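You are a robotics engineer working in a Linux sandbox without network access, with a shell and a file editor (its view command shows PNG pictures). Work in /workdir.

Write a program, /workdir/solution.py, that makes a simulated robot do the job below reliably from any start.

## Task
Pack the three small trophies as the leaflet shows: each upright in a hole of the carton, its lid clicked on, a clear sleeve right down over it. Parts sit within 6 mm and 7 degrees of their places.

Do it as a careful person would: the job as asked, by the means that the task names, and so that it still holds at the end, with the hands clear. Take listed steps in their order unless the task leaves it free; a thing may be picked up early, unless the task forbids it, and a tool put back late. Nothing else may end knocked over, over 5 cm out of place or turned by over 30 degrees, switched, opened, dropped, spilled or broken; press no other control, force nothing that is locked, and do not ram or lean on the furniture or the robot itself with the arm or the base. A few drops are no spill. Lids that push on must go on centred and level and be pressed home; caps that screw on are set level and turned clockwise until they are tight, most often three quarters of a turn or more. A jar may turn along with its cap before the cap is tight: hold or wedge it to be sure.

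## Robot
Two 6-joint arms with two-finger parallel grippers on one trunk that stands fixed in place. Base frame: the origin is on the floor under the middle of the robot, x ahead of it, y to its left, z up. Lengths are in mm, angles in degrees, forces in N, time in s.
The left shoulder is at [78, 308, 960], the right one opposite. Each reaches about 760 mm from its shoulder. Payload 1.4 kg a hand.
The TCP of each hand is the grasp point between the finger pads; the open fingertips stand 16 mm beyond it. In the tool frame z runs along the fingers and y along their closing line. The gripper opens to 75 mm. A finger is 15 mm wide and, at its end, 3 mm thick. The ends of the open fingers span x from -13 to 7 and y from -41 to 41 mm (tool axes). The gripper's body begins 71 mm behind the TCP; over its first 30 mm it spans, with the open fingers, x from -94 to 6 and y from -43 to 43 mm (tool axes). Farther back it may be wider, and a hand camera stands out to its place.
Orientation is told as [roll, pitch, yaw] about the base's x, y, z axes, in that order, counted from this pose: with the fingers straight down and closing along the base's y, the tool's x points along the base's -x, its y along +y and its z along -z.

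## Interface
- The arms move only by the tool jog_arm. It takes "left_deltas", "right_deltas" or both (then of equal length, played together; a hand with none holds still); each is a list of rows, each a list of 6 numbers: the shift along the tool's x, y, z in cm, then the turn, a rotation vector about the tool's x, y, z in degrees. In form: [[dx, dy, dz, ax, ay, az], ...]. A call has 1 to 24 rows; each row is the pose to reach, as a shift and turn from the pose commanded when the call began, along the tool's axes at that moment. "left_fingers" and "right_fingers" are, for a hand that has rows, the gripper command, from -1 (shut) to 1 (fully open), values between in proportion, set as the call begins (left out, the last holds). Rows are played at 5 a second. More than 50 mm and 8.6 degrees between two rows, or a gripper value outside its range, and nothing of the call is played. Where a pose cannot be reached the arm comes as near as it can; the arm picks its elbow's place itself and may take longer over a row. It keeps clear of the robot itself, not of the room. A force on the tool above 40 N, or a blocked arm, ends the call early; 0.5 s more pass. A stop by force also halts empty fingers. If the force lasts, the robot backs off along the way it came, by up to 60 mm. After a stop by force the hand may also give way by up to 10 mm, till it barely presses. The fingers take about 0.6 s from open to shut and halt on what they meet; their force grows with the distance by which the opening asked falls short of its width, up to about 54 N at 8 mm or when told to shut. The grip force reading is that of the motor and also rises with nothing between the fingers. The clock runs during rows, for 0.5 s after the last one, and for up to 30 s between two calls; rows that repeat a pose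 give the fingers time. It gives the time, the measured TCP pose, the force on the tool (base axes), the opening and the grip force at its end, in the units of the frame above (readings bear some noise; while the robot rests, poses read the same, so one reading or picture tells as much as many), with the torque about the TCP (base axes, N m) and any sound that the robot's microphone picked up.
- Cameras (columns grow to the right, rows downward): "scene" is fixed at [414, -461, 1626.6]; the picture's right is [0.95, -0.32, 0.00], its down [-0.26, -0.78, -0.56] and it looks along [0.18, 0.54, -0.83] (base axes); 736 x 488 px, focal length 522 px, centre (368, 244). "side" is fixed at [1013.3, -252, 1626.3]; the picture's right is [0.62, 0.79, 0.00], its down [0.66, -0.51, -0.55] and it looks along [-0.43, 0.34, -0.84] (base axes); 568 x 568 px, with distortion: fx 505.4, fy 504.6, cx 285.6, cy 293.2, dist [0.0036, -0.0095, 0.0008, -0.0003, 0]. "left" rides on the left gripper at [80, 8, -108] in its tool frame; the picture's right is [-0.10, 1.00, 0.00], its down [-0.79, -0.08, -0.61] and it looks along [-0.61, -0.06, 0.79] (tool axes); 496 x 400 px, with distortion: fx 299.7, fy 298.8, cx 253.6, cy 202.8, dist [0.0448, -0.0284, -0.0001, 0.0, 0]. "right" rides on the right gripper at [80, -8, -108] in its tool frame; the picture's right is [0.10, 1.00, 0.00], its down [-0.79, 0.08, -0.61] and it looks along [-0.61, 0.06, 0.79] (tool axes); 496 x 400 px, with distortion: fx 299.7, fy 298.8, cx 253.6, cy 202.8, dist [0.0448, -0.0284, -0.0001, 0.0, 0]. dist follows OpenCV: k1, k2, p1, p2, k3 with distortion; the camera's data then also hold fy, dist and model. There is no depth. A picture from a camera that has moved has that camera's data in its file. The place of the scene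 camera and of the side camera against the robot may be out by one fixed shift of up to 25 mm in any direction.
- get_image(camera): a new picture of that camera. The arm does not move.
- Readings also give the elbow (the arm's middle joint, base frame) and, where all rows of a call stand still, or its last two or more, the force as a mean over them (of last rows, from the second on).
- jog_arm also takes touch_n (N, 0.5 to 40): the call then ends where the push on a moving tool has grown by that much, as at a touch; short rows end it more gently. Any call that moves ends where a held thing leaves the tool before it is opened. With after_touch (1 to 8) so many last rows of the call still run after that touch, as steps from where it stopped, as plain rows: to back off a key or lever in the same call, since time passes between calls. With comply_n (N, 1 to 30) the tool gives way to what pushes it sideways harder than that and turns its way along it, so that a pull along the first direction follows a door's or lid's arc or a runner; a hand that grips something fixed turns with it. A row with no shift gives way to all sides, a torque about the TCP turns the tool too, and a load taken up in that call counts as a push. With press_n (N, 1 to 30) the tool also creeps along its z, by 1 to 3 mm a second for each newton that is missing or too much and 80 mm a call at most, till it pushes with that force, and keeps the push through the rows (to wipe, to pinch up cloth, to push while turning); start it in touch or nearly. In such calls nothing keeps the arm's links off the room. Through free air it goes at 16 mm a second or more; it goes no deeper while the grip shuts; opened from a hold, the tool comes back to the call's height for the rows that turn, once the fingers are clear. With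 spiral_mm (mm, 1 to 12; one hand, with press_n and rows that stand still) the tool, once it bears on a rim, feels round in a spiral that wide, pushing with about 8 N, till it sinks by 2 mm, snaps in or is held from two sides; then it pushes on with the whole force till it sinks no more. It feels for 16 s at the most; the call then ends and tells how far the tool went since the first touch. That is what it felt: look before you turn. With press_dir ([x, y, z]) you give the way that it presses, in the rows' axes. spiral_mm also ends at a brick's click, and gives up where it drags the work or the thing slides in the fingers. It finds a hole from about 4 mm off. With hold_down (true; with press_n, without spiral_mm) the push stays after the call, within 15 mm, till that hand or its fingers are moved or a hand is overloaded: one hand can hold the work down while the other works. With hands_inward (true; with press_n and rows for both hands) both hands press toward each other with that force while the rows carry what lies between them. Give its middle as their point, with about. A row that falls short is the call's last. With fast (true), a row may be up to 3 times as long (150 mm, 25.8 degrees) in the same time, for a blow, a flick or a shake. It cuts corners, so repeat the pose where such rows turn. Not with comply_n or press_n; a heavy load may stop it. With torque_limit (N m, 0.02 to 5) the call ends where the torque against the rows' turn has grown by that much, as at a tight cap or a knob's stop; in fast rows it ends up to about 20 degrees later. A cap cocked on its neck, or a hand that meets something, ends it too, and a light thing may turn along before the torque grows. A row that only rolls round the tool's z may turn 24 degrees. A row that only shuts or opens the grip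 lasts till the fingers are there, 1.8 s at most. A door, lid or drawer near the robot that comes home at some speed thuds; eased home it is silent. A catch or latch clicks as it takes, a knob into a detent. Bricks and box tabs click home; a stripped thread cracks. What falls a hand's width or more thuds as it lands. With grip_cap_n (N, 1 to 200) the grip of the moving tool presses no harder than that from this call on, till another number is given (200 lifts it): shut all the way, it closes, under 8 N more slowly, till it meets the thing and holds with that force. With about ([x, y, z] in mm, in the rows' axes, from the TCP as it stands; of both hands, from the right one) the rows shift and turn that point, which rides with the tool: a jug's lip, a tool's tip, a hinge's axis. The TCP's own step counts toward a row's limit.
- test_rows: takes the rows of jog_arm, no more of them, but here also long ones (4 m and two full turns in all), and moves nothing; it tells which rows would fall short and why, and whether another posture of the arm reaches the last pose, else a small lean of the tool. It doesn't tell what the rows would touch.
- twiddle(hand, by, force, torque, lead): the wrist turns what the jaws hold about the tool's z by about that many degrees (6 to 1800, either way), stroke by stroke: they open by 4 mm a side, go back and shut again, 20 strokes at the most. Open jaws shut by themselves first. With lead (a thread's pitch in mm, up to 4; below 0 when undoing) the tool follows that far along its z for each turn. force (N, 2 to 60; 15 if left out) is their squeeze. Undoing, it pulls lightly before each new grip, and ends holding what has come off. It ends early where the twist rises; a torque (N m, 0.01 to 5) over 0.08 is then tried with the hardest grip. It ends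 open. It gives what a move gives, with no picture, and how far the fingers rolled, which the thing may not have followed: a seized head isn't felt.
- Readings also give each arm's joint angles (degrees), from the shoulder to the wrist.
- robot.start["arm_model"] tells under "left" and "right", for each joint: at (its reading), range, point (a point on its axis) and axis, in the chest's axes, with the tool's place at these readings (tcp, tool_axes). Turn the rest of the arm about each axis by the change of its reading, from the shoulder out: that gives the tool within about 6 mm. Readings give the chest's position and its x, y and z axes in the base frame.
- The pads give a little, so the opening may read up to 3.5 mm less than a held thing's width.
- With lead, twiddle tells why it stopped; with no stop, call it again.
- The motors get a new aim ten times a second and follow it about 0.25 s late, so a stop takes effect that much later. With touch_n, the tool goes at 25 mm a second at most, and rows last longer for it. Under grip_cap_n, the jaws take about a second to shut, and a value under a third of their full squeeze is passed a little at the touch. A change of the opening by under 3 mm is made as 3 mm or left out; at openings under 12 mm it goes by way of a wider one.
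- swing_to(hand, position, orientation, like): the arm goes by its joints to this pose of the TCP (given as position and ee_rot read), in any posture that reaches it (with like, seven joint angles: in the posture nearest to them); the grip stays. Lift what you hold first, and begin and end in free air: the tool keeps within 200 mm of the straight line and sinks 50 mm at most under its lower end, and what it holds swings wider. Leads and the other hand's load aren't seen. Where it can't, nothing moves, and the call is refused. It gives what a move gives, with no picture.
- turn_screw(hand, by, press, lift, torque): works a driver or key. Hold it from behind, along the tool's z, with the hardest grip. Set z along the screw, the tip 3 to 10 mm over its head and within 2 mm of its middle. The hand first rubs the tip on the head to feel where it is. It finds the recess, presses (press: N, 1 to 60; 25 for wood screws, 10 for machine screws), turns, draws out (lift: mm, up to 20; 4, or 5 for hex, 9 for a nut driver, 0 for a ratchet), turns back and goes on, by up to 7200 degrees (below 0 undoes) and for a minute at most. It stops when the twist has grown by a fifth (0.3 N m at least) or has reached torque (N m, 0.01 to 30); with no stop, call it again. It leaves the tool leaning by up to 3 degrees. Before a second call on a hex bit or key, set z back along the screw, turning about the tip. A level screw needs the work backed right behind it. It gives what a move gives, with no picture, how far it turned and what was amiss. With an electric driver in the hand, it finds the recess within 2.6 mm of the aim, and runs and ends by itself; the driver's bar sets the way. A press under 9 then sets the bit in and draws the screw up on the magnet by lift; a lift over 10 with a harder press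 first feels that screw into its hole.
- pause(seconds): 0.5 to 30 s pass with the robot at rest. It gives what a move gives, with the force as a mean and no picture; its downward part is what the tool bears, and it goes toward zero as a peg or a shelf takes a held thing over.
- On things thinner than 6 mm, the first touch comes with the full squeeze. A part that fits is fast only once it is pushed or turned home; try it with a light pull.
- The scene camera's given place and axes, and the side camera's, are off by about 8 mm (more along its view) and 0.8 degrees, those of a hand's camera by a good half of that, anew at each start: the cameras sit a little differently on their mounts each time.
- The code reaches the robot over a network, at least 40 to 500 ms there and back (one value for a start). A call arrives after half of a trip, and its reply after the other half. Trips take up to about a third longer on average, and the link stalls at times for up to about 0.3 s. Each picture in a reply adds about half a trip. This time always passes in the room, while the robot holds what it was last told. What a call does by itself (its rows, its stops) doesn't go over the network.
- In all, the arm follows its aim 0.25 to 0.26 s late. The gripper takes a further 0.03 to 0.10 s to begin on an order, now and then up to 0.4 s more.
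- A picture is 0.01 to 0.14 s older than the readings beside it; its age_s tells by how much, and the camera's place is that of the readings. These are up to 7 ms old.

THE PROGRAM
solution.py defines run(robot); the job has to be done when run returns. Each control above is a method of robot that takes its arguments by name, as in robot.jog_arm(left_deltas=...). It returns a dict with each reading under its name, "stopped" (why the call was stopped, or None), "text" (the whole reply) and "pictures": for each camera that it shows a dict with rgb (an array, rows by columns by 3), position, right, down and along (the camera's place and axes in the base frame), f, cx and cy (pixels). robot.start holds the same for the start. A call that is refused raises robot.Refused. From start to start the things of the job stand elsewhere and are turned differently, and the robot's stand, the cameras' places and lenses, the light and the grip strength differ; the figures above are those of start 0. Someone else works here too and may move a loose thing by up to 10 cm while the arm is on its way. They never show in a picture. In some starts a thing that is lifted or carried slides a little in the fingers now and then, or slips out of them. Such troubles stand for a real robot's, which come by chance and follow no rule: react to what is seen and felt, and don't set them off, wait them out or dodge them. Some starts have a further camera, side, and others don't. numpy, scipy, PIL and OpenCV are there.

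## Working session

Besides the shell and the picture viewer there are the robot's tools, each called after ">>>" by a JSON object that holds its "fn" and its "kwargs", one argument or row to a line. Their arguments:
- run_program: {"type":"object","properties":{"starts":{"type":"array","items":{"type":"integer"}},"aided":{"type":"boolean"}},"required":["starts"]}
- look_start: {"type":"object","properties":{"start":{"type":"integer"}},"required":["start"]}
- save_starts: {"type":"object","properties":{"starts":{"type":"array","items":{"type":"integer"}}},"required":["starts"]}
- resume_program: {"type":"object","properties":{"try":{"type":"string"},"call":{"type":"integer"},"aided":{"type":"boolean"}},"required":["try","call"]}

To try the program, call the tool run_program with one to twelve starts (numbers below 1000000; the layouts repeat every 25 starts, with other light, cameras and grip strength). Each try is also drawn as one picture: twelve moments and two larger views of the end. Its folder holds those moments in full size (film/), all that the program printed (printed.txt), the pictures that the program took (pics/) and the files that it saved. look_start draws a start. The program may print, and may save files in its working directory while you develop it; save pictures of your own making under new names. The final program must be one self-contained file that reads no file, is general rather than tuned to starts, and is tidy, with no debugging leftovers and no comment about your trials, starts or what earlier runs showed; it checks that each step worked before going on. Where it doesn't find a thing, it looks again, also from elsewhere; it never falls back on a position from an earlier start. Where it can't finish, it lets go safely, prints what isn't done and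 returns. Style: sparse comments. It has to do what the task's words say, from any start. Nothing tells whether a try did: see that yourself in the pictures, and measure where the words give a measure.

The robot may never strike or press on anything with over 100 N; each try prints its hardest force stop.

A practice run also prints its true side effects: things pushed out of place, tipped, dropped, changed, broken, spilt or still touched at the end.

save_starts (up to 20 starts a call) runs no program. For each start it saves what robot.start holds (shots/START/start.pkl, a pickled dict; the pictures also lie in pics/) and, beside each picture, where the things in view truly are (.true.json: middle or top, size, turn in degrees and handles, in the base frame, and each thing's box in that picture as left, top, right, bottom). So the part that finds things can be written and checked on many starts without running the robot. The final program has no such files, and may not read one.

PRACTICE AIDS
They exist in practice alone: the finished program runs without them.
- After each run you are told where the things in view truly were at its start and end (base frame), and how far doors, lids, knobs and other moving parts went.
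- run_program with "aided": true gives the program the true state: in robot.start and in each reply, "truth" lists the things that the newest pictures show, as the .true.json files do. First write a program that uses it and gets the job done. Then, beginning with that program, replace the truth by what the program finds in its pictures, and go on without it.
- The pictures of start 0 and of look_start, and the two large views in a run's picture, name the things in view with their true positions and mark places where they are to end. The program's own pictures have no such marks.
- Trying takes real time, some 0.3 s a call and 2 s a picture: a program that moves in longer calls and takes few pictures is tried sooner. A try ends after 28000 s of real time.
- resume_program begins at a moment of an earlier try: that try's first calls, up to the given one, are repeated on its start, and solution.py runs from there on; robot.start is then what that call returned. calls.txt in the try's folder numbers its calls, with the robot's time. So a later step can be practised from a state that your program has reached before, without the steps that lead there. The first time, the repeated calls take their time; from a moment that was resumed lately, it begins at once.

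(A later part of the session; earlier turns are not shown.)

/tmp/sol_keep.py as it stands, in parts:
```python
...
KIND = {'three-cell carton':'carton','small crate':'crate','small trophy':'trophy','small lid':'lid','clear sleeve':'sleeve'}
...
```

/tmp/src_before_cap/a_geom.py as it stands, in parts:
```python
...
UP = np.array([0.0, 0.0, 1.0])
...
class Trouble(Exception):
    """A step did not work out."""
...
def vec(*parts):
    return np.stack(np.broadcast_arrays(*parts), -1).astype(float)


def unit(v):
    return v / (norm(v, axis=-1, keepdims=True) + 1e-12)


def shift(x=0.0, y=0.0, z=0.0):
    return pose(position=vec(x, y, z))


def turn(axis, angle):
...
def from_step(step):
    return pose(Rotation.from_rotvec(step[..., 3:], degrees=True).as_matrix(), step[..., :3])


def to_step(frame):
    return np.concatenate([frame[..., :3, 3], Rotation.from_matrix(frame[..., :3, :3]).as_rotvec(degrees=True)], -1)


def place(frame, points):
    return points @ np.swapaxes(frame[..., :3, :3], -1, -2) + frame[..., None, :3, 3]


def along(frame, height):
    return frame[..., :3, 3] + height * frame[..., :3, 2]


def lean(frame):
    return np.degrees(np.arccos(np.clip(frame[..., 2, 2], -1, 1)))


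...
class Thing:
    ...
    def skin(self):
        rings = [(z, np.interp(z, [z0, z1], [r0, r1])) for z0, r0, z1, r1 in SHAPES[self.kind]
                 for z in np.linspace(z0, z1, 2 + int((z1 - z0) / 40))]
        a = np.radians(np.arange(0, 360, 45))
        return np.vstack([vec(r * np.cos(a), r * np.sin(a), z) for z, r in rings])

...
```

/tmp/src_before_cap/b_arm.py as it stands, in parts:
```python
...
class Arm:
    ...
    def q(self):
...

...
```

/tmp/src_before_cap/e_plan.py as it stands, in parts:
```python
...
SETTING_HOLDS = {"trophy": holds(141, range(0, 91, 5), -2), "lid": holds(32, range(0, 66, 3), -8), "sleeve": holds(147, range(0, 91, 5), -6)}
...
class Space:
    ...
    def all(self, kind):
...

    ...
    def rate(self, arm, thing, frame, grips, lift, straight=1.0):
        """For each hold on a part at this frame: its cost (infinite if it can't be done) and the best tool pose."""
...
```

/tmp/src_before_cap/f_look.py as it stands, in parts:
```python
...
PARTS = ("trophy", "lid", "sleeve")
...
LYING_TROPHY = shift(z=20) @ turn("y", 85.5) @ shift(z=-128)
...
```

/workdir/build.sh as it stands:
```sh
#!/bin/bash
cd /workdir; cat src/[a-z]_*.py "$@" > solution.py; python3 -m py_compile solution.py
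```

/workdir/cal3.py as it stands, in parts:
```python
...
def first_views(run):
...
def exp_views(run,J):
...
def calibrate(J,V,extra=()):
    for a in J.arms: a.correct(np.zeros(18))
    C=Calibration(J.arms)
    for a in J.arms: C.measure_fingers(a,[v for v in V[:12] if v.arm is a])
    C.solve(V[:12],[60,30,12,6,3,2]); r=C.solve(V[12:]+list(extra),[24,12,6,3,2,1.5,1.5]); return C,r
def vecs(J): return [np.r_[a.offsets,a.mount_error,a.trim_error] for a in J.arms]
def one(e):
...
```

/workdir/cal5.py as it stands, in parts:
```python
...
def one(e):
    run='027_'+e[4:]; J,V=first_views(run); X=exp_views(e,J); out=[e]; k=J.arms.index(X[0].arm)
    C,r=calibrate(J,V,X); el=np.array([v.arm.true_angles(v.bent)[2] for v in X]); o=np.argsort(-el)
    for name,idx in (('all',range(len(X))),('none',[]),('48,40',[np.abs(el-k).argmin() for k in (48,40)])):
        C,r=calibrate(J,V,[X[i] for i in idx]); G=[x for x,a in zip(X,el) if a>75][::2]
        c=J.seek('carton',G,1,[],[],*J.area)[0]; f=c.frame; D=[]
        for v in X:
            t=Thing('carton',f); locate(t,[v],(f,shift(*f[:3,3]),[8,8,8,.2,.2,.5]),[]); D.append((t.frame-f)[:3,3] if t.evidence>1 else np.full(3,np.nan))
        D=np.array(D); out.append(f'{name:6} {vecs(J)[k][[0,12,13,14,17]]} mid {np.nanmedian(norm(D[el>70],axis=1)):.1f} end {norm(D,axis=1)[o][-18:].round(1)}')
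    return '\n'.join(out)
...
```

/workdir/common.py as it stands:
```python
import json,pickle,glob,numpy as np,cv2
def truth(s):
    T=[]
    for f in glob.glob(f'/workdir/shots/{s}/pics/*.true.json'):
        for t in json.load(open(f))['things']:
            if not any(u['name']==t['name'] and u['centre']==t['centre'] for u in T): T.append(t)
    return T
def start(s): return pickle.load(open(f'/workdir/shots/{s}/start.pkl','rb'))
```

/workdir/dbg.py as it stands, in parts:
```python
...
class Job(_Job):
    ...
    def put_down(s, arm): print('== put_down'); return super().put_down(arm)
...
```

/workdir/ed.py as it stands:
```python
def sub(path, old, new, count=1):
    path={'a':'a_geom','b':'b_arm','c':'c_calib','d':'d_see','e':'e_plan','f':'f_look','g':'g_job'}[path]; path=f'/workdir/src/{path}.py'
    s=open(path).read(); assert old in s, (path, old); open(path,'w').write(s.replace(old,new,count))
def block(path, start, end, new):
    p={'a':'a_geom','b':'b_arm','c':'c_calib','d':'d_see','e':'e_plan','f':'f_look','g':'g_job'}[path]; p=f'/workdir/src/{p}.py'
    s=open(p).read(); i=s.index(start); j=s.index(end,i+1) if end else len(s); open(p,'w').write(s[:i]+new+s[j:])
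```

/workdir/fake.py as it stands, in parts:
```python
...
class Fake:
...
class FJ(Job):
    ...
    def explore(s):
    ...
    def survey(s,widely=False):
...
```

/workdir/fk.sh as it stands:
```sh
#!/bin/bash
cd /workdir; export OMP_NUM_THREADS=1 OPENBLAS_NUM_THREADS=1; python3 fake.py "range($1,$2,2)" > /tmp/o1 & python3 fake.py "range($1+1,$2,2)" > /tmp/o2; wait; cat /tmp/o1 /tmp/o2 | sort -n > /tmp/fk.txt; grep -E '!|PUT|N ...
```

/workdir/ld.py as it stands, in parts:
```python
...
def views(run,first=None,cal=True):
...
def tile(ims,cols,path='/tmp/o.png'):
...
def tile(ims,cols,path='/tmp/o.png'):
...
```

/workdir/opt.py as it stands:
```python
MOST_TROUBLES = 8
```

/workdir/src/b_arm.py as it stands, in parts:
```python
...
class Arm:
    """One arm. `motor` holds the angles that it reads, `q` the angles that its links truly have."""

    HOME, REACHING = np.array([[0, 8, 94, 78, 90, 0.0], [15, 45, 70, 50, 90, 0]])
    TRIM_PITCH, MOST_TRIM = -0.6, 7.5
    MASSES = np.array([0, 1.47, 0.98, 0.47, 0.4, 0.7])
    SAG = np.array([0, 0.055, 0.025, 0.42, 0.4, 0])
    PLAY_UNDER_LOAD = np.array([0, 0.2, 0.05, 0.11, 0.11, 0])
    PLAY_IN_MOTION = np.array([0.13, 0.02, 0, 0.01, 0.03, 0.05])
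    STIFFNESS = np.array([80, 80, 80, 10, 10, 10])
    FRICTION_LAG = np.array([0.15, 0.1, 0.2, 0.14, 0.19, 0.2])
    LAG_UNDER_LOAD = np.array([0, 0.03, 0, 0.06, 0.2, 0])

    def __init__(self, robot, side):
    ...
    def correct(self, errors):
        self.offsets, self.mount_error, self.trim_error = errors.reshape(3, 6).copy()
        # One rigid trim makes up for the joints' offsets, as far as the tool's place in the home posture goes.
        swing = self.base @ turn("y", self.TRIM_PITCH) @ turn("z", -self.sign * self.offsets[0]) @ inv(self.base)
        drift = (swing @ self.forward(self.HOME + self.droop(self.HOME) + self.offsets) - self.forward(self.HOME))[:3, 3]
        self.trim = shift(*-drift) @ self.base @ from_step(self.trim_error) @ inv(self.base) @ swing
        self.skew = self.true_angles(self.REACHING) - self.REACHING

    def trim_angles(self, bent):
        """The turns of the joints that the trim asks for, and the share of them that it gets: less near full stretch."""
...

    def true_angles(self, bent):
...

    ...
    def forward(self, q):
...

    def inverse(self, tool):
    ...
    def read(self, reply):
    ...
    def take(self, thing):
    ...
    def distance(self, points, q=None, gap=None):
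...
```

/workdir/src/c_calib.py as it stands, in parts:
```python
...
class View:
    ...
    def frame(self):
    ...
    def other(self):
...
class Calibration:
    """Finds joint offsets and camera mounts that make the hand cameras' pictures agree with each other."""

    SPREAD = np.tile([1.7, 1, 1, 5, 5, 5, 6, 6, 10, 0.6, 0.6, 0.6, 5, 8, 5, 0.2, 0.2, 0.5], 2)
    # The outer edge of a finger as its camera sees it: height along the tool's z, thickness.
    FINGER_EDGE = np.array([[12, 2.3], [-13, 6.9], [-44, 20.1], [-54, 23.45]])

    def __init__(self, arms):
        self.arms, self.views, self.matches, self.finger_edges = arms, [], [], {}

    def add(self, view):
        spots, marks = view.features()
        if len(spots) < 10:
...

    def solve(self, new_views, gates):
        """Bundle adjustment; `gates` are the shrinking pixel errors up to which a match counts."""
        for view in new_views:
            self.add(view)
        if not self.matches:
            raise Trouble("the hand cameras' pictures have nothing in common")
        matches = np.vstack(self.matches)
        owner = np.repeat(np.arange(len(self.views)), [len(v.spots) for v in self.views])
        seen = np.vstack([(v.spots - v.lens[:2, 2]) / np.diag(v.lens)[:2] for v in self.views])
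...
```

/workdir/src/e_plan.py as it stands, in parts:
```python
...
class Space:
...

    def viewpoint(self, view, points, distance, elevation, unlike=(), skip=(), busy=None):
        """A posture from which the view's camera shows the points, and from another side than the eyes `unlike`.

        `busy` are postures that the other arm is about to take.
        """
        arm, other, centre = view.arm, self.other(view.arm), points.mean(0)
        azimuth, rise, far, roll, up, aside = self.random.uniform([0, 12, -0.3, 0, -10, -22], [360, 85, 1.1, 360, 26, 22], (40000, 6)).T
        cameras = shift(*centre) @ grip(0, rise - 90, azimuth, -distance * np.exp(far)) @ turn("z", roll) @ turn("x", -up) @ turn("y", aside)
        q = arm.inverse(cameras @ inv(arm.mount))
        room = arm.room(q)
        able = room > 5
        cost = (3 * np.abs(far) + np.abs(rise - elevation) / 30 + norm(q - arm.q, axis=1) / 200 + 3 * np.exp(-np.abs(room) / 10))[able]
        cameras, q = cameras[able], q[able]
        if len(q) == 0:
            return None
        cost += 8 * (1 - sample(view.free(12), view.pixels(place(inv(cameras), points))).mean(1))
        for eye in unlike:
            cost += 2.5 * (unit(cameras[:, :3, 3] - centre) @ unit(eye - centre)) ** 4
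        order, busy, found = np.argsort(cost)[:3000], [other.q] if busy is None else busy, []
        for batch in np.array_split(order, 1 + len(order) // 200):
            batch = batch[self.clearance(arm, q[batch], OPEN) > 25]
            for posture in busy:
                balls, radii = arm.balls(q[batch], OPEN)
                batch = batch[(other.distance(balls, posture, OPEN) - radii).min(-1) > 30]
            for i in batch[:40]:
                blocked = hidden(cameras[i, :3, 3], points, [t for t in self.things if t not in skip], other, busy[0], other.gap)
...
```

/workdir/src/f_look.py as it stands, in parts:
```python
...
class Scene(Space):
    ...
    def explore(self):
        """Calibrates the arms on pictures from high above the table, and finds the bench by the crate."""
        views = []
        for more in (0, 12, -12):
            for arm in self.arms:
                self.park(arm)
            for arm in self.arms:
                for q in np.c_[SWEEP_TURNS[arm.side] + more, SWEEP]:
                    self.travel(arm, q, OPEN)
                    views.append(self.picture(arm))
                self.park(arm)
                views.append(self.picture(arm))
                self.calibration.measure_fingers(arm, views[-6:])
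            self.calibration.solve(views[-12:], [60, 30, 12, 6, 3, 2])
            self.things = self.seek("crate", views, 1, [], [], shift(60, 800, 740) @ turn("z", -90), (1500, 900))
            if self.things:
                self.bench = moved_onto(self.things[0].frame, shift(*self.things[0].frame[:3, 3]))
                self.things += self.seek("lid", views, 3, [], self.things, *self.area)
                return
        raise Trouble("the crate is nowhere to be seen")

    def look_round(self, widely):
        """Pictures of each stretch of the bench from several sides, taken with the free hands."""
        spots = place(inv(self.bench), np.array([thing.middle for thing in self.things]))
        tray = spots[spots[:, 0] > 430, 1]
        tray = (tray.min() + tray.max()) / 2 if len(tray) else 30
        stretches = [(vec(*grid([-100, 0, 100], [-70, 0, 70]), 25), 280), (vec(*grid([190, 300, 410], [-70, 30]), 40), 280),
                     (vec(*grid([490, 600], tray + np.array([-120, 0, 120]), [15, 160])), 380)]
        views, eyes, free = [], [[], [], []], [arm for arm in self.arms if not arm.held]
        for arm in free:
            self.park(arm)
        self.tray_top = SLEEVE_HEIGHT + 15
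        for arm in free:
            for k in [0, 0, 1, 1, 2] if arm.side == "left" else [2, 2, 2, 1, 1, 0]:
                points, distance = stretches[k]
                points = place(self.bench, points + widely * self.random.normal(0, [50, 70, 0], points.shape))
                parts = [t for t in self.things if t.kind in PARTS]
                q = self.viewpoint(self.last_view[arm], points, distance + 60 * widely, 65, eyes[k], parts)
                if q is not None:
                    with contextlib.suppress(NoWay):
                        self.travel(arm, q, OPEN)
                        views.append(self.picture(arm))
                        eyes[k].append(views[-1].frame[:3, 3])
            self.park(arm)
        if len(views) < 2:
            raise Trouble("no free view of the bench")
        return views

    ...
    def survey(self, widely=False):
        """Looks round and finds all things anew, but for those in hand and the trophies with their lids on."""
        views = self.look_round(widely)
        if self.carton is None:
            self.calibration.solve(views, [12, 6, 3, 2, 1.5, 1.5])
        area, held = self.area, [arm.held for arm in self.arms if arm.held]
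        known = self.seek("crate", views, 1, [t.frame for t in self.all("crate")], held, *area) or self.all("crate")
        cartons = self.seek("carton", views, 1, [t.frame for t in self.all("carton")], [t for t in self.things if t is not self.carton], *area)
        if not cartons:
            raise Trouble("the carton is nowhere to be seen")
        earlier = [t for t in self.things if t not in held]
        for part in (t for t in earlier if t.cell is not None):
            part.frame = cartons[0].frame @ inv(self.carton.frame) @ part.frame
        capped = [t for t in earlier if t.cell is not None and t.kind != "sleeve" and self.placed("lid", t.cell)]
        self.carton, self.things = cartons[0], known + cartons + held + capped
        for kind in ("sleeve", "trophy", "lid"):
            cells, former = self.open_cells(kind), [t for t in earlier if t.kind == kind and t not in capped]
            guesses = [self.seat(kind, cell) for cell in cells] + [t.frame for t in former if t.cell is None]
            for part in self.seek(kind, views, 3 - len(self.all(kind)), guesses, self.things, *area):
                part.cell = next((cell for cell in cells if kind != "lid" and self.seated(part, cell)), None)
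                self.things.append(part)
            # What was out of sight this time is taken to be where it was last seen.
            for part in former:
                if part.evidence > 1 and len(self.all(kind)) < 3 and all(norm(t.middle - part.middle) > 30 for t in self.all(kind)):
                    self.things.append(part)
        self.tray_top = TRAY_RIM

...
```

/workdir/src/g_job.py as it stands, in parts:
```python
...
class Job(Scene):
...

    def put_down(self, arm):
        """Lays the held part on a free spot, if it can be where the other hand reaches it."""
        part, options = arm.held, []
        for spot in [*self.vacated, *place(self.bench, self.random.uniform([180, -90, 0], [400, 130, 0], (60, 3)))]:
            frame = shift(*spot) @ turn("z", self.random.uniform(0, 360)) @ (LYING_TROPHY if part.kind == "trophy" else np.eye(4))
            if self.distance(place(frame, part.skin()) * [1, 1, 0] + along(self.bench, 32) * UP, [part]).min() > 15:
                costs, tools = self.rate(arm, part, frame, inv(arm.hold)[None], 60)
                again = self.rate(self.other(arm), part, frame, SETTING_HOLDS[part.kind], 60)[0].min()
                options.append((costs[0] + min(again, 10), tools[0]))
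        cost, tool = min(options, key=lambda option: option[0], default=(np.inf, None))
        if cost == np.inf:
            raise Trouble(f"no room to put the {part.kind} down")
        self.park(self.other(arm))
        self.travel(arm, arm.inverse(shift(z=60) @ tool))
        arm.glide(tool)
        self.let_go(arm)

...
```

```bash
cd /workdir && cp -r src /tmp/src_before_nuis && PYTHONPATH=. python3 - <<'E'
from ed import *
block('c','    def solve(self, new_views, gates):',None,'''    def reckoned(self, errors):
        frames = np.zeros((len(self.views), 4, 4))
        for arm, own in zip(self.arms, errors.reshape(2, -1)):
            arm.correct(own)
            its = [i for i, view in enumerate(self.views) if view.arm is arm]
            frames[its] = arm.forward(arm.true_angles(np.reshape([self.views[i].bent for i in its], (-1, 6)))) @ arm.mount
        return frames

    def disagreement(self, cameras, gate):
        """Curvature and slope, by steps of the cameras, of the squared misses of the matches that pass the gate."""
        matches = np.vstack(self.matches)
        owner = np.repeat(np.arange(len(self.views)), [len(v.spots) for v in self.views])
        seen = np.vstack([(v.spots - v.lens[:2, 2]) / np.diag(v.lens)[:2] for v in self.views])
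        rays, eyes = unit(np.einsum("nij,nj->ni", cameras[owner, :3, :3], vec(*seen.T, 1))), cameras[owner, :3, 3]
        first, second = (np.cross(eyes[matches[:, 0]] - eyes[matches[:, 1]], rays[m]) for m in matches.T)
        good = matches[300 * np.abs((first * rays[matches[:, 1]]).sum(1)) < gate * np.sqrt((first ** 2 + second ** 2).sum(1))]
        if len(good) < 30:
            raise Trouble("the hand cameras' pictures do not agree")
        if gate > 4:
            used, track = good.ravel(), np.repeat(np.arange(len(good)), 2)
        else:
            labels = connected_components(sparse.coo_matrix((np.ones(len(good)), good.T), (len(seen),) * 2), directed=False)[1]
            used = np.unique(good)
            track = np.unique(labels[used], return_inverse=True)[1]
        owner, seen, rays, eyes, rows = owner[used], seen[used], rays[used], eyes[used], np.arange(len(used) + 1)
        gather, to_camera = sparse.csc_matrix((np.ones(len(used)), track, rows)), cameras[owner, :3, :3].transpose(0, 2, 1)

        def per_track(blocks):
            return (gather @ blocks.reshape(len(used), -1)).reshape(-1, *blocks.shape[1:])

        across, pull = np.eye(3) - rays[:, :, None] * rays[:, None, :], np.ones((len(used), 1, 1))
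        for _ in range(4):
            points = np.linalg.solve(per_track(across * pull) + 1e-9 * np.eye(3), per_track(across @ eyes[..., None] * pull))
            local = np.einsum("nij,nj->ni", to_camera, points[track, :, 0] - eyes)
            miss = 300 * (local[:, :2] / local[:, 2:] - seen)
            trust = (local[:, 2] > 80) * (local[:, 2] < 4000) / (1 + (miss ** 2).sum(1) / (gate / 3) ** 2)
            pull = (trust * (300 / np.maximum(local[:, 2], 80)) ** 2 + 1e-9)[:, None, None]
        slopes = np.sqrt(pull) * np.concatenate([np.tile(np.eye(2), (len(used), 1, 1)), -seen[..., None]], -1)
        by_camera = sparse.bsr_matrix((np.concatenate([-slopes, np.radians(np.cross(slopes, (local * (trust > 0)[:, None])[:, None]))], -1), owner, rows),
                                      (2 * len(used), 6 * len(cameras)))
        by_point = slopes @ to_camera
        whiten = inv(np.linalg.cholesky(per_track(by_point.transpose(0, 2, 1) @ by_point) + 1e-9 * np.eye(3))).transpose(0, 2, 1)
        system = sparse.hstack([by_camera, (miss * np.sqrt(trust)[:, None]).reshape(-1, 1)])
        absorbed = sparse.bsr_matrix((by_point @ whiten[track], track, rows)).T @ system
        return (system.T @ system - absorbed.T @ absorbed).toarray()[:-1]

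    def solve(self, new_views, gates):
        """Bundle adjustment; `gates` are the shrinking pixel errors up to which a match counts.

        Besides the arms' errors, each view has a small one of its own.
        """
        for view in new_views:
            self.add(view)
        if not self.matches:
            raise Trouble("the hand cameras' pictures have nothing in common")
        x = np.concatenate([np.r_[arm.offsets, arm.mount_error, arm.trim_error] for arm in self.arms] + [np.zeros(6 * len(self.views))])
        errors, strays = np.split(x, [len(self.SPREAD)])
        for gate in gates:
            varied = np.array([self.reckoned(errors + e) for e in 1e-3 * np.eye(len(errors))])
            cameras = self.reckoned(errors)
            chain = np.c_[to_step((inv(cameras) @ varied).reshape(-1, 4, 4)).reshape(len(errors), -1).T * 1e3, np.eye(len(strays))]
            spread = np.concatenate([self.SPREAD] + [self.STRAY * np.repeat([view.doubt, 1], 3) for view in self.views])
            system = chain.T @ self.disagreement(cameras @ from_step(strays.reshape(-1, 6)), gate)
            curvature, slope = system[:, :-1] @ chain + np.diag(spread ** -2), system[:, -1] + x / spread ** 2
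            for arm, misses in self.finger_edges.items():
                own = 18 * self.arms.index(arm) + np.arange(6, 12)
                miss = misses(x[own])
                slopes = (misses(x[own] + 1e-3 * np.eye(6)) - miss) * 1e3
                curvature[np.ix_(own, own)] += slopes / (1 + miss ** 2) @ slopes.T
                slope[own] += slopes / (1 + miss ** 2) @ miss
            x -= np.linalg.solve(curvature, slope)
        self.reckoned(errors)
        return strays.reshape(-1, 6).std(0)


''')
sub('c','''    # The outer edge of a finger''','''    STRAY = np.array([0.5, 0.5, 0.5, 0.08, 0.08, 0.08])
    # The outer edge of a finger''')
E
tail -5 src/c_calib.py; head -3 src/d_see.py
sed -i "s/mid {np.nanmedian(norm(D\[el>70\],axis=1)):.1f}/{r} mid {np.nanmean(norm(D[el>70],axis=1)):.2f}/; s/\[o\]\[-18:\]/[o][-12:]/" cal5.py
time OMP_NUM_THREADS=1 OPENBLAS_NUM_THREADS=1 python3 cal5.py | cut -c1-200
```

```text
            x -= np.linalg.solve(curvature, slope)
        self.reckoned(errors)
        return strays.reshape(-1, 6).std(0)


# ---------------------------------------------------------------- finding things

# What is seen of the turned parts: lower height, its radius, upper height, its radius, colour.
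032_start111
all    [-0.58 -8.4  -7.6   7.96  1.7 ] [1.06 1.76 0.78 0.06 0.06 0.05] mid 1.51 end [1.5 2.2 2.  0.8 2.7 6.1 3.  2.6 0.6 5.6 5.7 5.8]
none   [ 0.56  0.71  4.28 -1.07  0.27] [0.12 0.15 0.07 0.04 0.03 0.02] mid 2.32 end [2.9 3.1 2.9 5.4 5.  5.6 6.4 4.5 4.6 5.7 5.2 5. ]
48,40  [-0.29 -0.49 -3.31 -1.98  0.22] [0.34 0.13 0.1  0.04 0.04 0.02] mid 1.74 end [2.5 3.9 2.6 4.3 1.4 7.  3.1 3.3 5.2 8.3 7.8 7.8]
033_start116
all    [  1.15   3.91 -17.34  -1.84   0.12] [0.28 0.21 0.38 0.05 0.05 0.04] mid 1.49 end [nan 1.7 nan nan nan nan nan 4.3 4.8 2.6 nan 3.9]
none   [-0.12 16.49 -5.26 16.55 -0.15] [0.12 0.14 0.08 0.03 0.03 0.03] mid 1.64 end [ nan 12.9  nan  nan  nan  nan  nan 11.   nan 14.6  nan 11.6]
48,40  [ 0.87  0.69 -2.35  2.3   0.21] [0.08 0.19 0.06 0.03 0.03 0.03] mid 1.46 end [nan 2.  nan nan nan nan nan 1.3 1.3 1.5 nan 1. ]
034_start108
all    [-7.    8.69 -0.54 -6.3   0.1 ] [0.42 0.78 0.55 0.14 0.09 0.08] mid 1.02 end [1.6 8.4 4.3 8.7 1.2 2.6 1.9 3.7 3.9 5.7 5.7 nan]
none   [-0.39 16.6  17.69 14.59  0.11] [0.17 0.11 0.08 0.03 0.05 0.02] mid 0.89 end [ 8.3  9.3  8.6  8.8 11.7 14.8 13.5 11.6 11.3 12.6 13.1  nan]
48,40  [-9.3  18.02  1.03 -1.39  0.01] [0.46 0.59 0.23 0.03 0.03 0.02] mid 1.80 end [ 3.2  6.8  6.1  7.5  3.7  2.4  5.7  7.1 11.1 10.2 14.1  nan]
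035_start115
all    [ -1.16 -10.5    0.3  -13.71   1.75] [0.55 0.39 0.35 0.03 0.02 0.03] mid 0.84 end [1.6 0.2 0.8 nan nan 1.2 2.4 nan nan nan nan nan]
none   [ 0.   -1.89  2.02 -0.63 -0.33] [0.07 0.07 0.04 0.02 0.02 0.01] mid 0.91 end [1.3 0.4 0.9 nan nan 1.4 0.9 nan nan nan nan nan]
48,40  [-0.   -2.49 15.6  -0.85 -0.21] [0.08 0.07 0.04 0.02 0.02 0.02] mid 0.89 end [1.2 0.3 0.6 nan nan 1.1 0.6 nan nan nan nan nan]
real	1m21.241s
user	2m34.529s
sys	0m2.304s
```

```bash
cd /workdir && PYTHONPATH=. python3 - <<'E'
from ed import *
sub('c','''        slopes = np.sqrt(pull) * np.concatenate([np.tile(np.eye(2), (len(used), 1, 1)), -seen[..., None]], -1)
        by_camera = sparse.bsr_matrix((np.concatenate([-slopes, np.radians(np.cross(slopes, (local * (trust > 0)[:, None])[:, None]))], -1), owner, rows),
                                      (2 * len(used), 6 * len(cameras)))
        by_point = slopes @ to_camera
''','''        slopes = (300 * np.sqrt(trust) / local[:, 2])[:, None, None] * (np.eye(3)[:2] - (local[:, :2] / local[:, 2:])[..., None] * UP)
        by_camera, by_point = np.concatenate([-slopes, np.radians(np.cross(slopes, local[:, None]))], -1), slopes @ to_camera
''')
sub('c','''sparse.hstack([by_camera, (miss''','''sparse.hstack([sparse.bsr_matrix((by_camera, owner, rows), (2 * len(used), 6 * len(cameras))), (miss''')
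E
cat > x1.py <<'E'
exec(open('cal3.py').read().split("def one(")[0])
J,V=first_views('027_start108'); X=exp_views('034_start108',J)
el=np.array([v.bent[2] for v in X])
_d=Calibration.disagreement
def d(s,c,g):
    print(g,vecs(J)[1][[0,1,2,3,4,5,12,13,14,17]],np.array([v.arm.trim_angles(v.bent)[1][0] for v in s.views[-4:]])); return _d(s,c,g)
Calibration.disagreement=d
C,r=calibrate(J,V,[X[np.abs(el-k).argmin()] for k in (41,33)])
E
OMP_NUM_THREADS=1 python3 x1.py
```

```text
60 [0. 0. 0. 0. 0. 0. 0. 0. 0. 0.] [1. 1. 1. 1.]
30 [  0.    -1.71 -10.7    6.79  -4.25  -5.94   5.65 -33.89   1.4   -1.16] [0.46 0.33 0.33 0.51]
12 [-1.99 -3.94 -2.99  1.32 -6.08 -7.2  16.19 -7.65 -9.31 -0.38] [0.75 0.72 0.65 0.78]
6 [ -0.92  -2.73  -2.46  -0.62  -4.73  -5.88  14.91  12.28 -10.5   -0.85] [0.9  1.   1.   0.82]
3 [ -0.9   -2.25  -1.43  -1.45  -3.52  -5.07   1.38   1.35 -10.66  -0.41] [0.89 0.8  0.84 0.89]
2 [-0.44 -0.18 -0.89 -3.61 -2.19 -3.74  8.17  2.02 -4.64  0.08] [1. 1. 1. 1.]
24 [ 0.   -0.35 -0.23 -3.95 -2.   -3.54  2.86  0.18 -0.32 -0.22] [1.   1.   0.77 0.56]
12 [ -3.08  -1.79   0.99  -4.52  -2.24  -3.63  11.67 -16.35   0.58   0.45] [1.   1.   0.74 1.  ]
6 [ -1.76  -1.61  -0.41  -3.14  -2.3   -3.58  10.12 -12.     3.59  -0.19] [1.   1.   0.73 0.95]
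3 [-1.99 -0.59 -1.51 -2.88 -2.08 -3.6   1.32 -2.64  3.74 -1.18] [1.   1.   0.58 0.45]
2 [-1.48 -0.41 -0.71 -3.65 -1.91 -3.42  3.18  4.2   0.19 -0.06] [1.   1.   0.87 0.56]
1.5 [-2.31 -0.32 -0.73 -3.67 -1.88 -3.38  2.4   4.57  1.07 -0.07] [1.   1.   0.86 0.54]
1.5 [-2.33 -0.3  -0.73 -3.66 -1.87 -3.37  2.16  4.32  0.96 -0.09] [1.   1.   0.84 0.53]
```

```bash
cd /workdir && PYTHONPATH=. python3 - <<'E'
from ed import *
sub('c','''absorbed.T @ absorbed).toarray()[:-1]''','''absorbed.T @ absorbed).toarray()[:-1] / (gate / 2) ** 2''')
E
sed -i 's/\[24,12,6,3,2,1.5,1.5\]/[24,12,6,4,3,2,2,2]/' cal3.py
time OMP_NUM_THREADS=1 python3 x1.py; time OMP_NUM_THREADS=1 OPENBLAS_NUM_THREADS=1 python3 cal5.py | cut -c1-200
```

```text
60 [0. 0. 0. 0. 0. 0. 0. 0. 0. 0.] [1. 1. 1. 1.]
30 [-0.   -0.5  -0.21 -2.16 -0.78 -2.01  0.13 -0.49 -0.52 -0.04] [1. 1. 1. 1.]
12 [-0.   -0.47 -0.23 -3.36 -1.6  -2.94  0.43 -0.92 -0.4  -0.02] [1. 1. 1. 1.]
6 [ 0.   -0.24 -0.13 -3.94 -1.75 -3.26  1.18 -0.84 -0.24 -0.05] [1. 1. 1. 1.]
3 [-0.   -0.3  -0.14 -4.   -1.9  -3.42  1.75 -0.85 -0.38 -0.11] [1. 1. 1. 1.]
2 [ 0.   -0.27 -0.11 -4.13 -1.89 -3.43  1.85 -0.11  0.   -0.18] [1. 1. 1. 1.]
24 [-0.   -0.31 -0.05 -4.17 -1.91 -3.44  1.97  0.17  0.01 -0.21] [1.   1.   0.76 0.54]
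12 [-1.99 -0.57 -0.34 -3.6  -1.83 -3.2   2.43  0.59 -0.92  0.09] [1.   1.   0.78 0.56]
6 [-2.43 -0.4  -0.58 -3.53 -1.78 -3.22  2.21  3.48 -0.68  0.05] [1.   1.   0.84 0.55]
4 [-2.36 -0.3  -0.78 -3.5  -1.81 -3.26  2.34  4.16 -0.08  0.01] [1.   1.   0.84 0.54]
3 [-2.32 -0.28 -0.81 -3.55 -1.82 -3.3   2.42  4.23  0.18 -0.03] [1.   1.   0.84 0.53]
2 [-2.32 -0.28 -0.79 -3.59 -1.84 -3.34  2.38  4.27  0.45 -0.06] [1.   1.   0.84 0.53]
2 [-2.32 -0.3  -0.73 -3.67 -1.87 -3.37  2.23  4.34  0.54 -0.08] [1.   1.   0.84 0.53]
2 [-2.33 -0.3  -0.72 -3.68 -1.87 -3.38  2.23  4.32  0.6  -0.09] [1.   1.   0.84 0.53]
032_start111
all    [ 0.92 -4.05 -2.41  3.55  0.47] [0.44 0.48 0.47 0.05 0.05 0.05] mid 1.39 end [1.6 2.  1.8 2.6 1.7 2.2 1.8 2.3 2.7 2.5 2.2 2. ]
none   [ 0.51  1.16  4.85 -1.23  0.23] [0.12 0.15 0.08 0.04 0.03 0.02] mid 2.36 end [2.9 3.1 2.7 5.9 5.7 5.5 7.5 5.2 4.5 5.5 5.  4.8]
48,40  [-0.03 -0.67 -2.84 -0.12  0.32] [0.35 0.16 0.18 0.04 0.04 0.02] mid 1.79 end [2.1 2.6 1.4 3.3 0.9 5.  2.5 1.7 3.3 5.9 5.7 5.8]
033_start116
all    [0.69 0.93 0.21 2.92 0.17] [0.24 0.27 0.28 0.04 0.04 0.03] mid 1.10 end [nan nan 1.1 nan nan nan nan 1.6 nan 0.8 1.9 1.8]
none   [ 0.   -0.77 -1.16  1.32  0.21] [0.08 0.1  0.06 0.02 0.03 0.03] mid 1.95 end [nan nan 3.4 nan nan nan nan 2.  nan 3.6 3.5 2.9]
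48,40  [ 0.89  0.6  -2.39  2.25  0.21] [0.09 0.2  0.09 0.02 0.03 0.03] mid 1.56 end [nan nan 2.3 nan nan nan nan 1.7 nan 1.3 1.3 1.1]
034_start108
all    [-2.68  1.41  3.36  2.32 -0.15] [0.2  0.2  0.25 0.03 0.05 0.04] mid 0.79 end [1.3 0.8 1.3 1.2 0.8 1.5 1.2 0.8 0.5 1.4 1.6 nan]
none   [-0.    2.74 -0.46  0.48 -0.16] [0.14 0.09 0.07 0.03 0.06 0.03] mid 0.88 end [ 2.7  8.4  7.   8.2  6.5  4.5  8.4  8.5 12.  11.  14.   nan]
48,40  [-2.34  2.23  4.32  0.64 -0.1 ] [0.14 0.11 0.16 0.03 0.06 0.03] mid 0.94 end [0.5 0.7 0.4 0.9 1.1 0.7 1.3 0.7 0.3 1.  1.5 nan]
035_start115
all    [-0.   -1.7   2.18 -1.49 -0.42] [0.13 0.12 0.12 0.03 0.03 0.03] mid 0.93 end [0.8 0.5 0.8 nan nan 0.4 0.6 nan nan nan nan nan]
none   [-0.   -1.87  2.25 -0.46 -0.32] [0.07 0.08 0.05 0.02 0.02 0.01] mid 1.02 end [1.5 0.7 1.  nan nan 1.1 1.6 nan nan nan nan nan]
48,40  [ 0.   -1.83  2.13 -0.37 -0.31] [0.07 0.08 0.05 0.02 0.02 0.01] mid 0.98 end [1.4 0.5 0.9 nan nan 1.  1.4 nan nan nan nan nan]
real	0m3.834s
user	0m4.121s
sys	0m0.279s

real	1m23.677s
user	2m39.647s
sys	0m2.443s
```

```bash
cd /workdir && PYTHONPATH=. python3 - <<'E'
from ed import *
sub('f','[12, 6, 3, 2, 1.5, 1.5]','[24, 12, 6, 4, 3, 2, 2, 2]')
sub('f','[60, 30, 12, 6, 3, 2]','[60, 40, 25, 15, 10, 6, 4, 3]')
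sub('e','''unlike=(), skip=(), busy=None):''','''unlike=(), skip=(), busy=None, elbow=None):''')
sub('e','''        `busy` are postures that the other arm is about to take.
''','''        `busy` are postures that the other arm is about to take; `elbow` is an angle wanted for that joint.
''')
sub('e','''        for eye in unlike:
''','''        cost += 5 * (1 - arm.trim_angles(q - arm.skew)[1][:, 0]) if elbow is None else np.abs(q[:, 2] - elbow) / 2
        for eye in unlike:
''')
sub('f','''            for k in [0, 0, 1, 1, 2] if arm.side == "left" else [2, 2, 2, 1, 1, 0]:
''','''            stops = [(k, None) for k in ([0, 0, 1, 1, 2] if arm.side == "left" else [2, 2, 2, 1, 1, 0])]
            # The calibration needs pictures from a stretched arm, too.
            for k, elbow in stops + [(1, 48), (1, 38)] * (self.carton is None):
''')
sub('f','''65, eyes[k], parts)''','''65, eyes[k], parts, elbow=elbow)''')
E
sed -i 's/\[60,30,12,6,3,2\]/[60,40,25,15,10,6,4,3]/' cal3.py
cat > x1.py <<'E'
exec(open('cal3.py').read().split("def one(")[0])
def one(run):
    try: J,V=first_views(run)
    except Exception as e: return run+' '+str(e)[:30]
    t0=time.time(); C,r=calibrate(J,V); t0=time.time()-t0; J.look_round=lambda w:V
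    J.survey(); T=[(KIND.get(u['name']),np.array(u['centre'])) for v in V for u in v.truth or []]; P=[];D=[]
    for t in J.things:
        if t.kind in('lid','sleeve'):
            m=along(t.frame,{'lid':19,'sleeve':80}[t.kind]); c=min([c for k,c in T if k==t.kind],key=lambda c:norm(c-m)); P.append([*m[:2],t.kind=='lid',1]); D.append(m-c)
    P=np.array(P);D=np.array(D); sl=np.degrees(np.linalg.lstsq(P[:,[0,2,3]],D[:,2],rcond=None)[0][0])
    return f'{run} {len(J.things)} {t0:.0f}s slope {sl:.2f} ax {np.degrees(np.mean([t.frame[:2,2] for t in J.things if t.kind in("sleeve","carton","crate")],0))} d {D.mean(0).round(1)} L{vecs(J)[0][[0,1,2,3,4,5,12,13,14,15,16,17]].round(1)} R{vecs(J)[1][[0,1,2,3,4,5,12,13,14,15,16,17]].round(1)}'.replace('  ',' ')
print('\n'.join(Pool(2).map(one,[os.path.basename(p) for p in sorted(glob.glob('runs/02[67]*'))],1)))
E
time OMP_NUM_THREADS=1 OPENBLAS_NUM_THREADS=1 python3 x1.py
```

```text
026_start100 11 3s slope -0.16 ax [ 0.25 -0.09] d [-1.1 -0.1 -1. ] L[-0.1 -0.1 0.1 3.5 -0.5 0.1 -2.3 -0.1 0.3 -0. -0.1 0.1] R[-0.  0.1 0.3 -0.7 -0.8 -2.  0.2 0.3 1.4 0.  0. -0.2]
026_start101 11 3s slope 0.34 ax [0.01 0.1 ] d [ 0.7 -0.2 0.3] L[-0.  0.1 -0.1 3.7 1.  1.5 0.3 1.9 -0.9 -0.1 -0.2 -0.2] R[-0. -0.5 -0.2 -2.6 1.3 -1.7 -0.2 -1.8 0.8 0.1 0.2 0.2]
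026_start102 11 3s slope -0.06 ax [0.23 0.03] d [-2.4 -0.6 -0.8] L[-0.  0.1 0. -2.6 -0.5 2.5 1. -0.4 -0.3 0.1 0.1 0.1] R[ 0. -0.  0.4 -2.7 0.5 -0.9 -0.8 0.5 0.2 -0.1 -0.1 -0. ]
026_start103 11 3s slope -0.55 ax [0.39 0.02] d [-1.  0.9 -2.4] L[-0.  0.3 0.3 0.2 1. -1.8 -0. -2.2 -0.2 -0. -0.1 0.3] R[ 0.  0.1 0.6 0. -0.9 1.5 0.1 2.1 0.1 0.  0.1 -0.3]
026_start104 11 3s slope -0.36 ax [-0.01 0.06] d [-1.8 -0.7 -0.2] L[ 0.  0.1 0.1 -2.  0.3 -0.  0.9 1.9 -0.9 -0. -0.1 -0.2] R[-0. -0.2 -0.1 -1.3 1.7 -1.2 -0.8 -1.8 0.9 0.1 0.1 0.3]
026_start105 11 3s slope 0.49 ax [-0.08 -0.1 ] d [ 1.3 -1.2 -0.2] L[ 0. -0.4 -0.4 2.8 -0.6 -4.4 0.1 0.1 0.3 0.1 0.  0.2] R[-0. -0.6 -0.2 3. -0.4 -1.4 0.1 0.4 -0.4 -0.1 0. -0.2]
026_start106 11 3s slope -0.13 ax [-0.08 -0.2 ] d [-0.5 -1.4 -0.6] L[ 0. -0.3 -0.1 -1.7 -0.6 -1.3 0.9 -0.1 0.3 -0.  0.1 -0. ] R[-0.1 -0.6 0.2 3.4 -0.  3.4 -0.7 -0.1 -0.3 0. -0.1 0.1]
026_start107 11 3s slope -0.06 ax [-0.02 0. ] d [2.7 0.7 0.1] L[ 0. -0.6 0.2 2.2 1.5 -2.2 -1.1 -0.1 -0.7 0. -0.1 -0.1] R[ 0.1 -0.4 0.1 -4.2 -0.1 -1.4 1.5 0.6 0.7 -0.  0.1 -0.1]
027_start103 11 3s slope -0.68 ax [0.29 0.05] d [-1.4 -0.7 -2.2] L[ 0.  0.5 -0.1 0.3 1.2 -1.6 -0.5 0.5 1.9 -0.1 -0.  0. ] R[-0. -0.  0.2 0.4 -0.8 1.6 0.5 -0.5 -2.  0.  0. -0.1]
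027_start104 [Errno 2] No such file or dire
027_start105 [Errno 2] No such file or dire
027_start108 11 3s slope -0.03 ax [ 0.03 -0.16] d [ 2.2 0.8 -0.3] L[-0. -0.1 0.1 0.1 1.6 -4.1 -2.2 1.1 -0.6 -0. -0.2 -0.1] R[ 0. -0.3 -0.6 -3.7 -1.9 -3.4 2.7 -0.5 0.5 0.  0.2 -0.2]
027_start109 [Errno 2] No such file or dire
027_start110 11 3s slope -0.01 ax [-0.07 0. ] d [-1.1 -0.9 1.4] L[-0. -0.4 -0.1 1.1 -1.3 1.2 0.4 0.2 0.1 0.  0.1 0.1] R[-0. -0.1 -0.2 2.8 0.1 1.1 -0.2 -0.1 -0.2 -0. -0.1 -0. ]
027_start111 11 3s slope 0.48 ax [-0.46 0.4 ] d [1.6 3. 2.8] L[ 0.5 -1.  0.3 5.7 -1.  1.6 1.3 5.1 -1.5 0.2 -0.  0.2] R[-0. -0.8 -0.3 2.7 0.6 -1. -1.1 4.2 3.3 -0.2 0.1 -0. ]
027_start112 11 3s slope -0.31 ax [0.16 0.02] d [-3.4 0. -0. ] L[-0. -0.2 0.3 -2.3 -1.8 -0.7 2.2 -0.1 -0.2 0.  0.2 0.2] R[-0.  0.  0.6 -1.7 1.2 -1.8 -2.1 0.  0.1 -0. -0.2 0. ]
027_start113 [Errno 2] No such file or dire
027_start114 11 3s slope 0.00 ax [-0.29 0.18] d [ 2.9 -0.6 -0.7] L[ 0. -0.4 -0.4 -0.4 2.  1.8 -2.1 1.2 0.1 0.  0. -0.2] R[-0. -0.1 -0.4 -2. -0.8 -1.  2.2 -1.2 -0.2 -0.1 -0. -0. ]
027_start115 11 3s slope -0.13 ax [0.03 0.06] d [ 2.1 -0.3 0.4] L[ 0.  0.1 -0. -0.4 2.6 -1.1 -1.9 2.3 -0.5 0. -0.2 -0.3] R[-0. -0.3 -0.6 -0.7 -1.1 -1.3 2. -2.2 0.4 -0.  0.2 0.1]
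027_start116 11 3s slope 0.05 ax [ 0.42 -0.09] d [ 0.3 0.5 -2.3] L[ 0. -0.  0.2 -4.5 -0.1 -1.4 -0.8 -1.2 1.3 0.1 0.2 0.2] R[ 0.  0.3 0.3 -0.7 -1.3 1.6 0.9 1.3 -1.4 -0.1 -0.2 -0.3]
real	5m23.678s
user	10m27.500s
sys	0m3.281s
```

```bash
cd /workdir && cat > /tmp/r.txt <<'E'
-0.16 0.25 -0.09 -0.1 -0.1 0.1 3.5 -0.5 0.1 -2.3 -0.1 0.3 -0. -0.1 0.1 -0.  0.1 0.3 -0.7 -0.8 -2.  0.2 0.3 1.4 0.  0. -0.2
0.34 0.01 0.1 -0.  0.1 -0.1 3.7 1.  1.5 0.3 1.9 -0.9 -0.1 -0.2 -0.2 -0. -0.5 -0.2 -2.6 1.3 -1.7 -0.2 -1.8 0.8 0.1 0.2 0.2
-0.06 0.23 0.03 -0.  0.1 0. -2.6 -0.5 2.5 1. -0.4 -0.3 0.1 0.1 0.1  0. -0.  0.4 -2.7 0.5 -0.9 -0.8 0.5 0.2 -0.1 -0.1 -0.
-0.55 0.39 0.02 -0.  0.3 0.3 0.2 1. -1.8 -0. -2.2 -0.2 -0. -0.1 0.3  0.  0.1 0.6 0. -0.9 1.5 0.1 2.1 0.1 0.  0.1 -0.3
-0.36 -0.01 0.06 0.  0.1 0.1 -2.  0.3 -0.  0.9 1.9 -0.9 -0. -0.1 -0.2 -0. -0.2 -0.1 -1.3 1.7 -1.2 -0.8 -1.8 0.9 0.1 0.1 0.3
0.49 -0.08 -0.1 0. -0.4 -0.4 2.8 -0.6 -4.4 0.1 0.1 0.3 0.1 0.  0.2 -0. -0.6 -0.2 3. -0.4 -1.4 0.1 0.4 -0.4 -0.1 0. -0.2
-0.13 -0.08 -0.2 0. -0.3 -0.1 -1.7 -0.6 -1.3 0.9 -0.1 0.3 -0.  0.1 -0. -0.1 -0.6 0.2 3.4 -0.  3.4 -0.7 -0.1 -0.3 0. -0.1 0.1
-0.06 -0.02 0. 0. -0.6 0.2 2.2 1.5 -2.2 -1.1 -0.1 -0.7 0. -0.1 -0.1 0.1 -0.4 0.1 -4.2 -0.1 -1.4 1.5 0.6 0.7 -0.  0.1 -0.1
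-0.68 0.29 0.05 0.  0.5 -0.1 0.3 1.2 -1.6 -0.5 0.5 1.9 -0.1 -0.  0. -0. -0.  0.2 0.4 -0.8 1.6 0.5 -0.5 -2.  0.  0. -0.1
-0.03 0.03 -0.16 -0. -0.1 0.1 0.1 1.6 -4.1 -2.2 1.1 -0.6 -0. -0.2 -0.1 0. -0.3 -0.6 -3.7 -1.9 -3.4 2.7 -0.5 0.5 0.  0.2 -0.2
-0.01 -0.07 0. -0. -0.4 -0.1 1.1 -1.3 1.2 0.4 0.2 0.1 0.  0.1 0.1 -0. -0.1 -0.2 2.8 0.1 1.1 -0.2 -0.1 -0.2 -0. -0.1 -0.
0.48 -0.46 0.4 0.5 -1.  0.3 5.7 -1.  1.6 1.3 5.1 -1.5 0.2 -0.  0.2 -0. -0.8 -0.3 2.7 0.6 -1. -1.1 4.2 3.3 -0.2 0.1 -0.
-0.31 0.16 0.02 -0. -0.2 0.3 -2.3 -1.8 -0.7 2.2 -0.1 -0.2 0.  0.2 0.2 -0.  0.  0.6 -1.7 1.2 -1.8 -2.1 0.  0.1 -0. -0.2 0.
0.00 -0.29 0.18 0. -0.4 -0.4 -0.4 2.  1.8 -2.1 1.2 0.1 0.  0. -0.2 -0. -0.1 -0.4 -2. -0.8 -1.  2.2 -1.2 -0.2 -0.1 -0. -0.
-0.13 0.03 0.06 0.  0.1 -0. -0.4 2.6 -1.1 -1.9 2.3 -0.5 0. -0.2 -0.3 -0. -0.3 -0.6 -0.7 -1.1 -1.3 2. -2.2 0.4 -0.  0.2 0.1
0.05 0.42 -0.09 0. -0.  0.2 -4.5 -0.1 -1.4 -0.8 -1.2 1.3 0.1 0.2 0.2 0.  0.3 0.3 -0.7 -1.3 1.6 0.9 1.3 -1.4 -0.1 -0.2 -0.3
E
python3 - <<'E'
import numpy as np
np.set_printoptions(suppress=True,precision=2)
R=np.loadtxt('/tmp/r.txt'); e=(R[:,0]-R[:,1])/2; A=np.vstack([R[:,3:15],R[:,15:]]); y=A[:,10]+np.r_[e,e]
for cols in ([1],[1,2],[1,2,3]):
    X=np.c_[A[:,cols],np.ones(len(A))]; c=np.linalg.lstsq(X,y,rcond=None)[0]; print(c,y.std(),(y-X@c).std())
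X=np.c_[A[:,1:6],np.ones(len(A))]
for k in (6,8): c=np.linalg.lstsq(X,A[:,k],rcond=None)[0]; print(k,c,A[:,k].std(),(A[:,k]-X@c).std())
E
```

```text
[-0.7  -0.18] 0.28270457194746607 0.16481679732905233
[-0.6  -0.36 -0.16] 0.28270457194746607 0.12696871528370612
[-0.65 -0.35 -0.02 -0.17] 0.28270457194746607 0.12202631777859389
6 [-0.01 -1.09 -0.13 -0.82  0.05  0.1 ] 1.3302042547575166 0.7711490477632423
8 [-0.32 -0.63 -0.08  0.1  -0.14 -0.06] 1.0015612812005064 0.8886834261643541
```

```bash
cd /workdir && PYTHONPATH=. python3 - <<'E'
from ed import *
sub('b','''    TRIM_PITCH, MOST_TRIM = -0.6, 7.5
''','''    MOST_TRIM = 7.5
''')
sub('b','''        swing = self.base @ turn("y", self.TRIM_PITCH) @ turn("z", -self.sign * self.offsets[0]) @ inv(self.base)
''','''        pitch, yaw = 0.75 + self.offsets[1:3] @ [0.6, 0.35], self.sign * self.offsets[0]
        swing = self.base @ turn("y", -pitch) @ turn("z", -yaw) @ inv(self.base)
''')
E
time timeout 560 ./fk.sh 0 24
```

```text
22 tL^-55>0(w411) tL_95 tR^40>2 tL_95 tR^50>1 lR^51>2 lR^51>1 !no lid can be reached. !no lid can be reached. FAIL too much went wrong 317s 14
total 22 doubles 5
real	5m14.299s
user	9m54.488s
sys	0m6.397s
```

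```bash
cd /workdir && cat > x1.py <<'E'
exec(open('fake.py').read().split("if __name__")[0])
R=[]
for n in range(100):
    try: T=common.truth(n); st=common.start(n)
    except Exception: continue
    B=[np.array(st['arm_model'][s]['point'][0][:2]) for s in('left','right')]
    d={k:max([min(norm(np.array(t['centre'][:2])-b) for b in B) for t in T if KIND.get(t['name'])==k] or [0]) for k in PARTS}
    R.append((round(d['lid']),round(d['sleeve']),round(d['trophy']),n))
print(len(R),sorted(R)[-8:],sorted(R,key=lambda r:r[1])[-8:])
for n in (22,97):
    rb=Fake(n); J=rb.job=FJ(rb); J.explore(); J.tray_top=12; a=J.arms[1]; a.correct(np.zeros(18)); print(a.limits.tolist(), J.bench[:3,3])
    lid=max(J.all('lid'),key=lambda t:norm((t.frame-a.base)[:2,3])); f=lid.frame; u=unit((f-a.base)[:3,3]*[1,1,0]); J.things=[t for t in J.things if t.kind!='lid' or t is lid]
    for back in (0,4,8,12,16,20,30):
        lid.frame=shift(*-back*u)@f; c,t=J.rate(a,lid,lid.frame,SETTING_HOLDS['lid'],40); i=c.argmin(); print(n,back,norm((lid.frame-a.base)[:2,3]).round(),c.min().round(1),(180-lean(t[i])).round(),a.inverse(t[i]).round())
E
OMP_NUM_THREADS=1 python3 x1.py
```

```text
100 [(690, 693, 544, 96), (695, 699, 579, 63), (695, 699, 579, 88), (698, 709, 574, 6), (698, 709, 574, 31), (698, 709, 574, 81), (725, 732, 557, 22), (725, 732, 557, 97)] [(698, 709, 574, 6), (698, 709, 574, 31), (698, 709, 574, 81), (725, 732, 557, 22), (725, 732, 557, 97), (672, 756, 355, 62), (672, 756, 355, 87), (686, 761, 351, 64)]
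[[-148.0, 173.0], [-88.0, 118.0], [2.0, 175.0], [-88.0, 88.0], [2.0, 178.0], [-118.0, 118.0]] [611. 304. 745.]
22 0 725.0 inf 63.0 [-3. 95. 14. 84. 28. 75.]
22 4 721.0 inf 63.0 [-3. 95. 14. 84. 28. 75.]
22 8 717.0 inf 63.0 [-3. 95. 14. 84. 28. 75.]
22 12 713.0 6.3 57.0 [12. 82. 32.  9. 95.  3.]
22 16 709.0 5.0 57.0 [12. 79. 37.  7. 95.  3.]
22 20 705.0 4.6 57.0 [12. 77. 41.  5. 95.  3.]
22 30 695.0 2.5 54.0 [ 14.  78.  38.  11. 103.   9.]Traceback (most recent call last):
  File "/workdir/x1.py", line 11, in <module>
    rb=Fake(n); J=rb.job=FJ(rb); J.explore(); J.tray_top=12; a=J.arms[1]; a.correct(np.zeros(18)); print(a.limits.tolist(), J.bench[:3,3])
                                 ~~~~~~~~~^^
  File "<string>", line 31, in explore
  File "<string>", line 17, in sync
IndexError: list index out of range
```

```bash
cd /workdir && PYTHONPATH=. python3 - <<'E'
from ed import *
block('g','    def put_down(self, arm):','        cost, tool = min(options','''    def put_down(self, arm):
        """Lays the held part on a free spot: as flat as the hold allows, and if it can be where the other hand reaches it."""
        part, options = arm.held, []
        for spot in [*self.vacated, *place(self.bench, self.random.uniform([180, -90, 0], [400, 130, 0], (200, 3)))]:
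            stance, slant = (LYING_TROPHY, self.random.choice([0, 0, 20, 45])) if part.kind == "trophy" else (np.eye(4), 0)
            frame = shift(*spot) @ turn("z", self.random.uniform(0, 360)) @ stance @ turn("y", -slant)
            if self.distance(place(frame, part.skin()) * [1, 1, 0] + along(self.bench, 32) * UP, [part]).min() > 15:
                costs, tools = self.rate(arm, part, frame, inv(arm.hold)[None], 60)
                again = self.rate(self.other(arm), part, frame, SETTING_HOLDS[part.kind][::3], 60)[0].min() if costs[0] < np.inf else 0
                options.append((costs[0] + min(again, 10) + slant, tools[0]))
''')
E
./build.sh dev.py dbg.py opt.py
```

```text
(no output)
```

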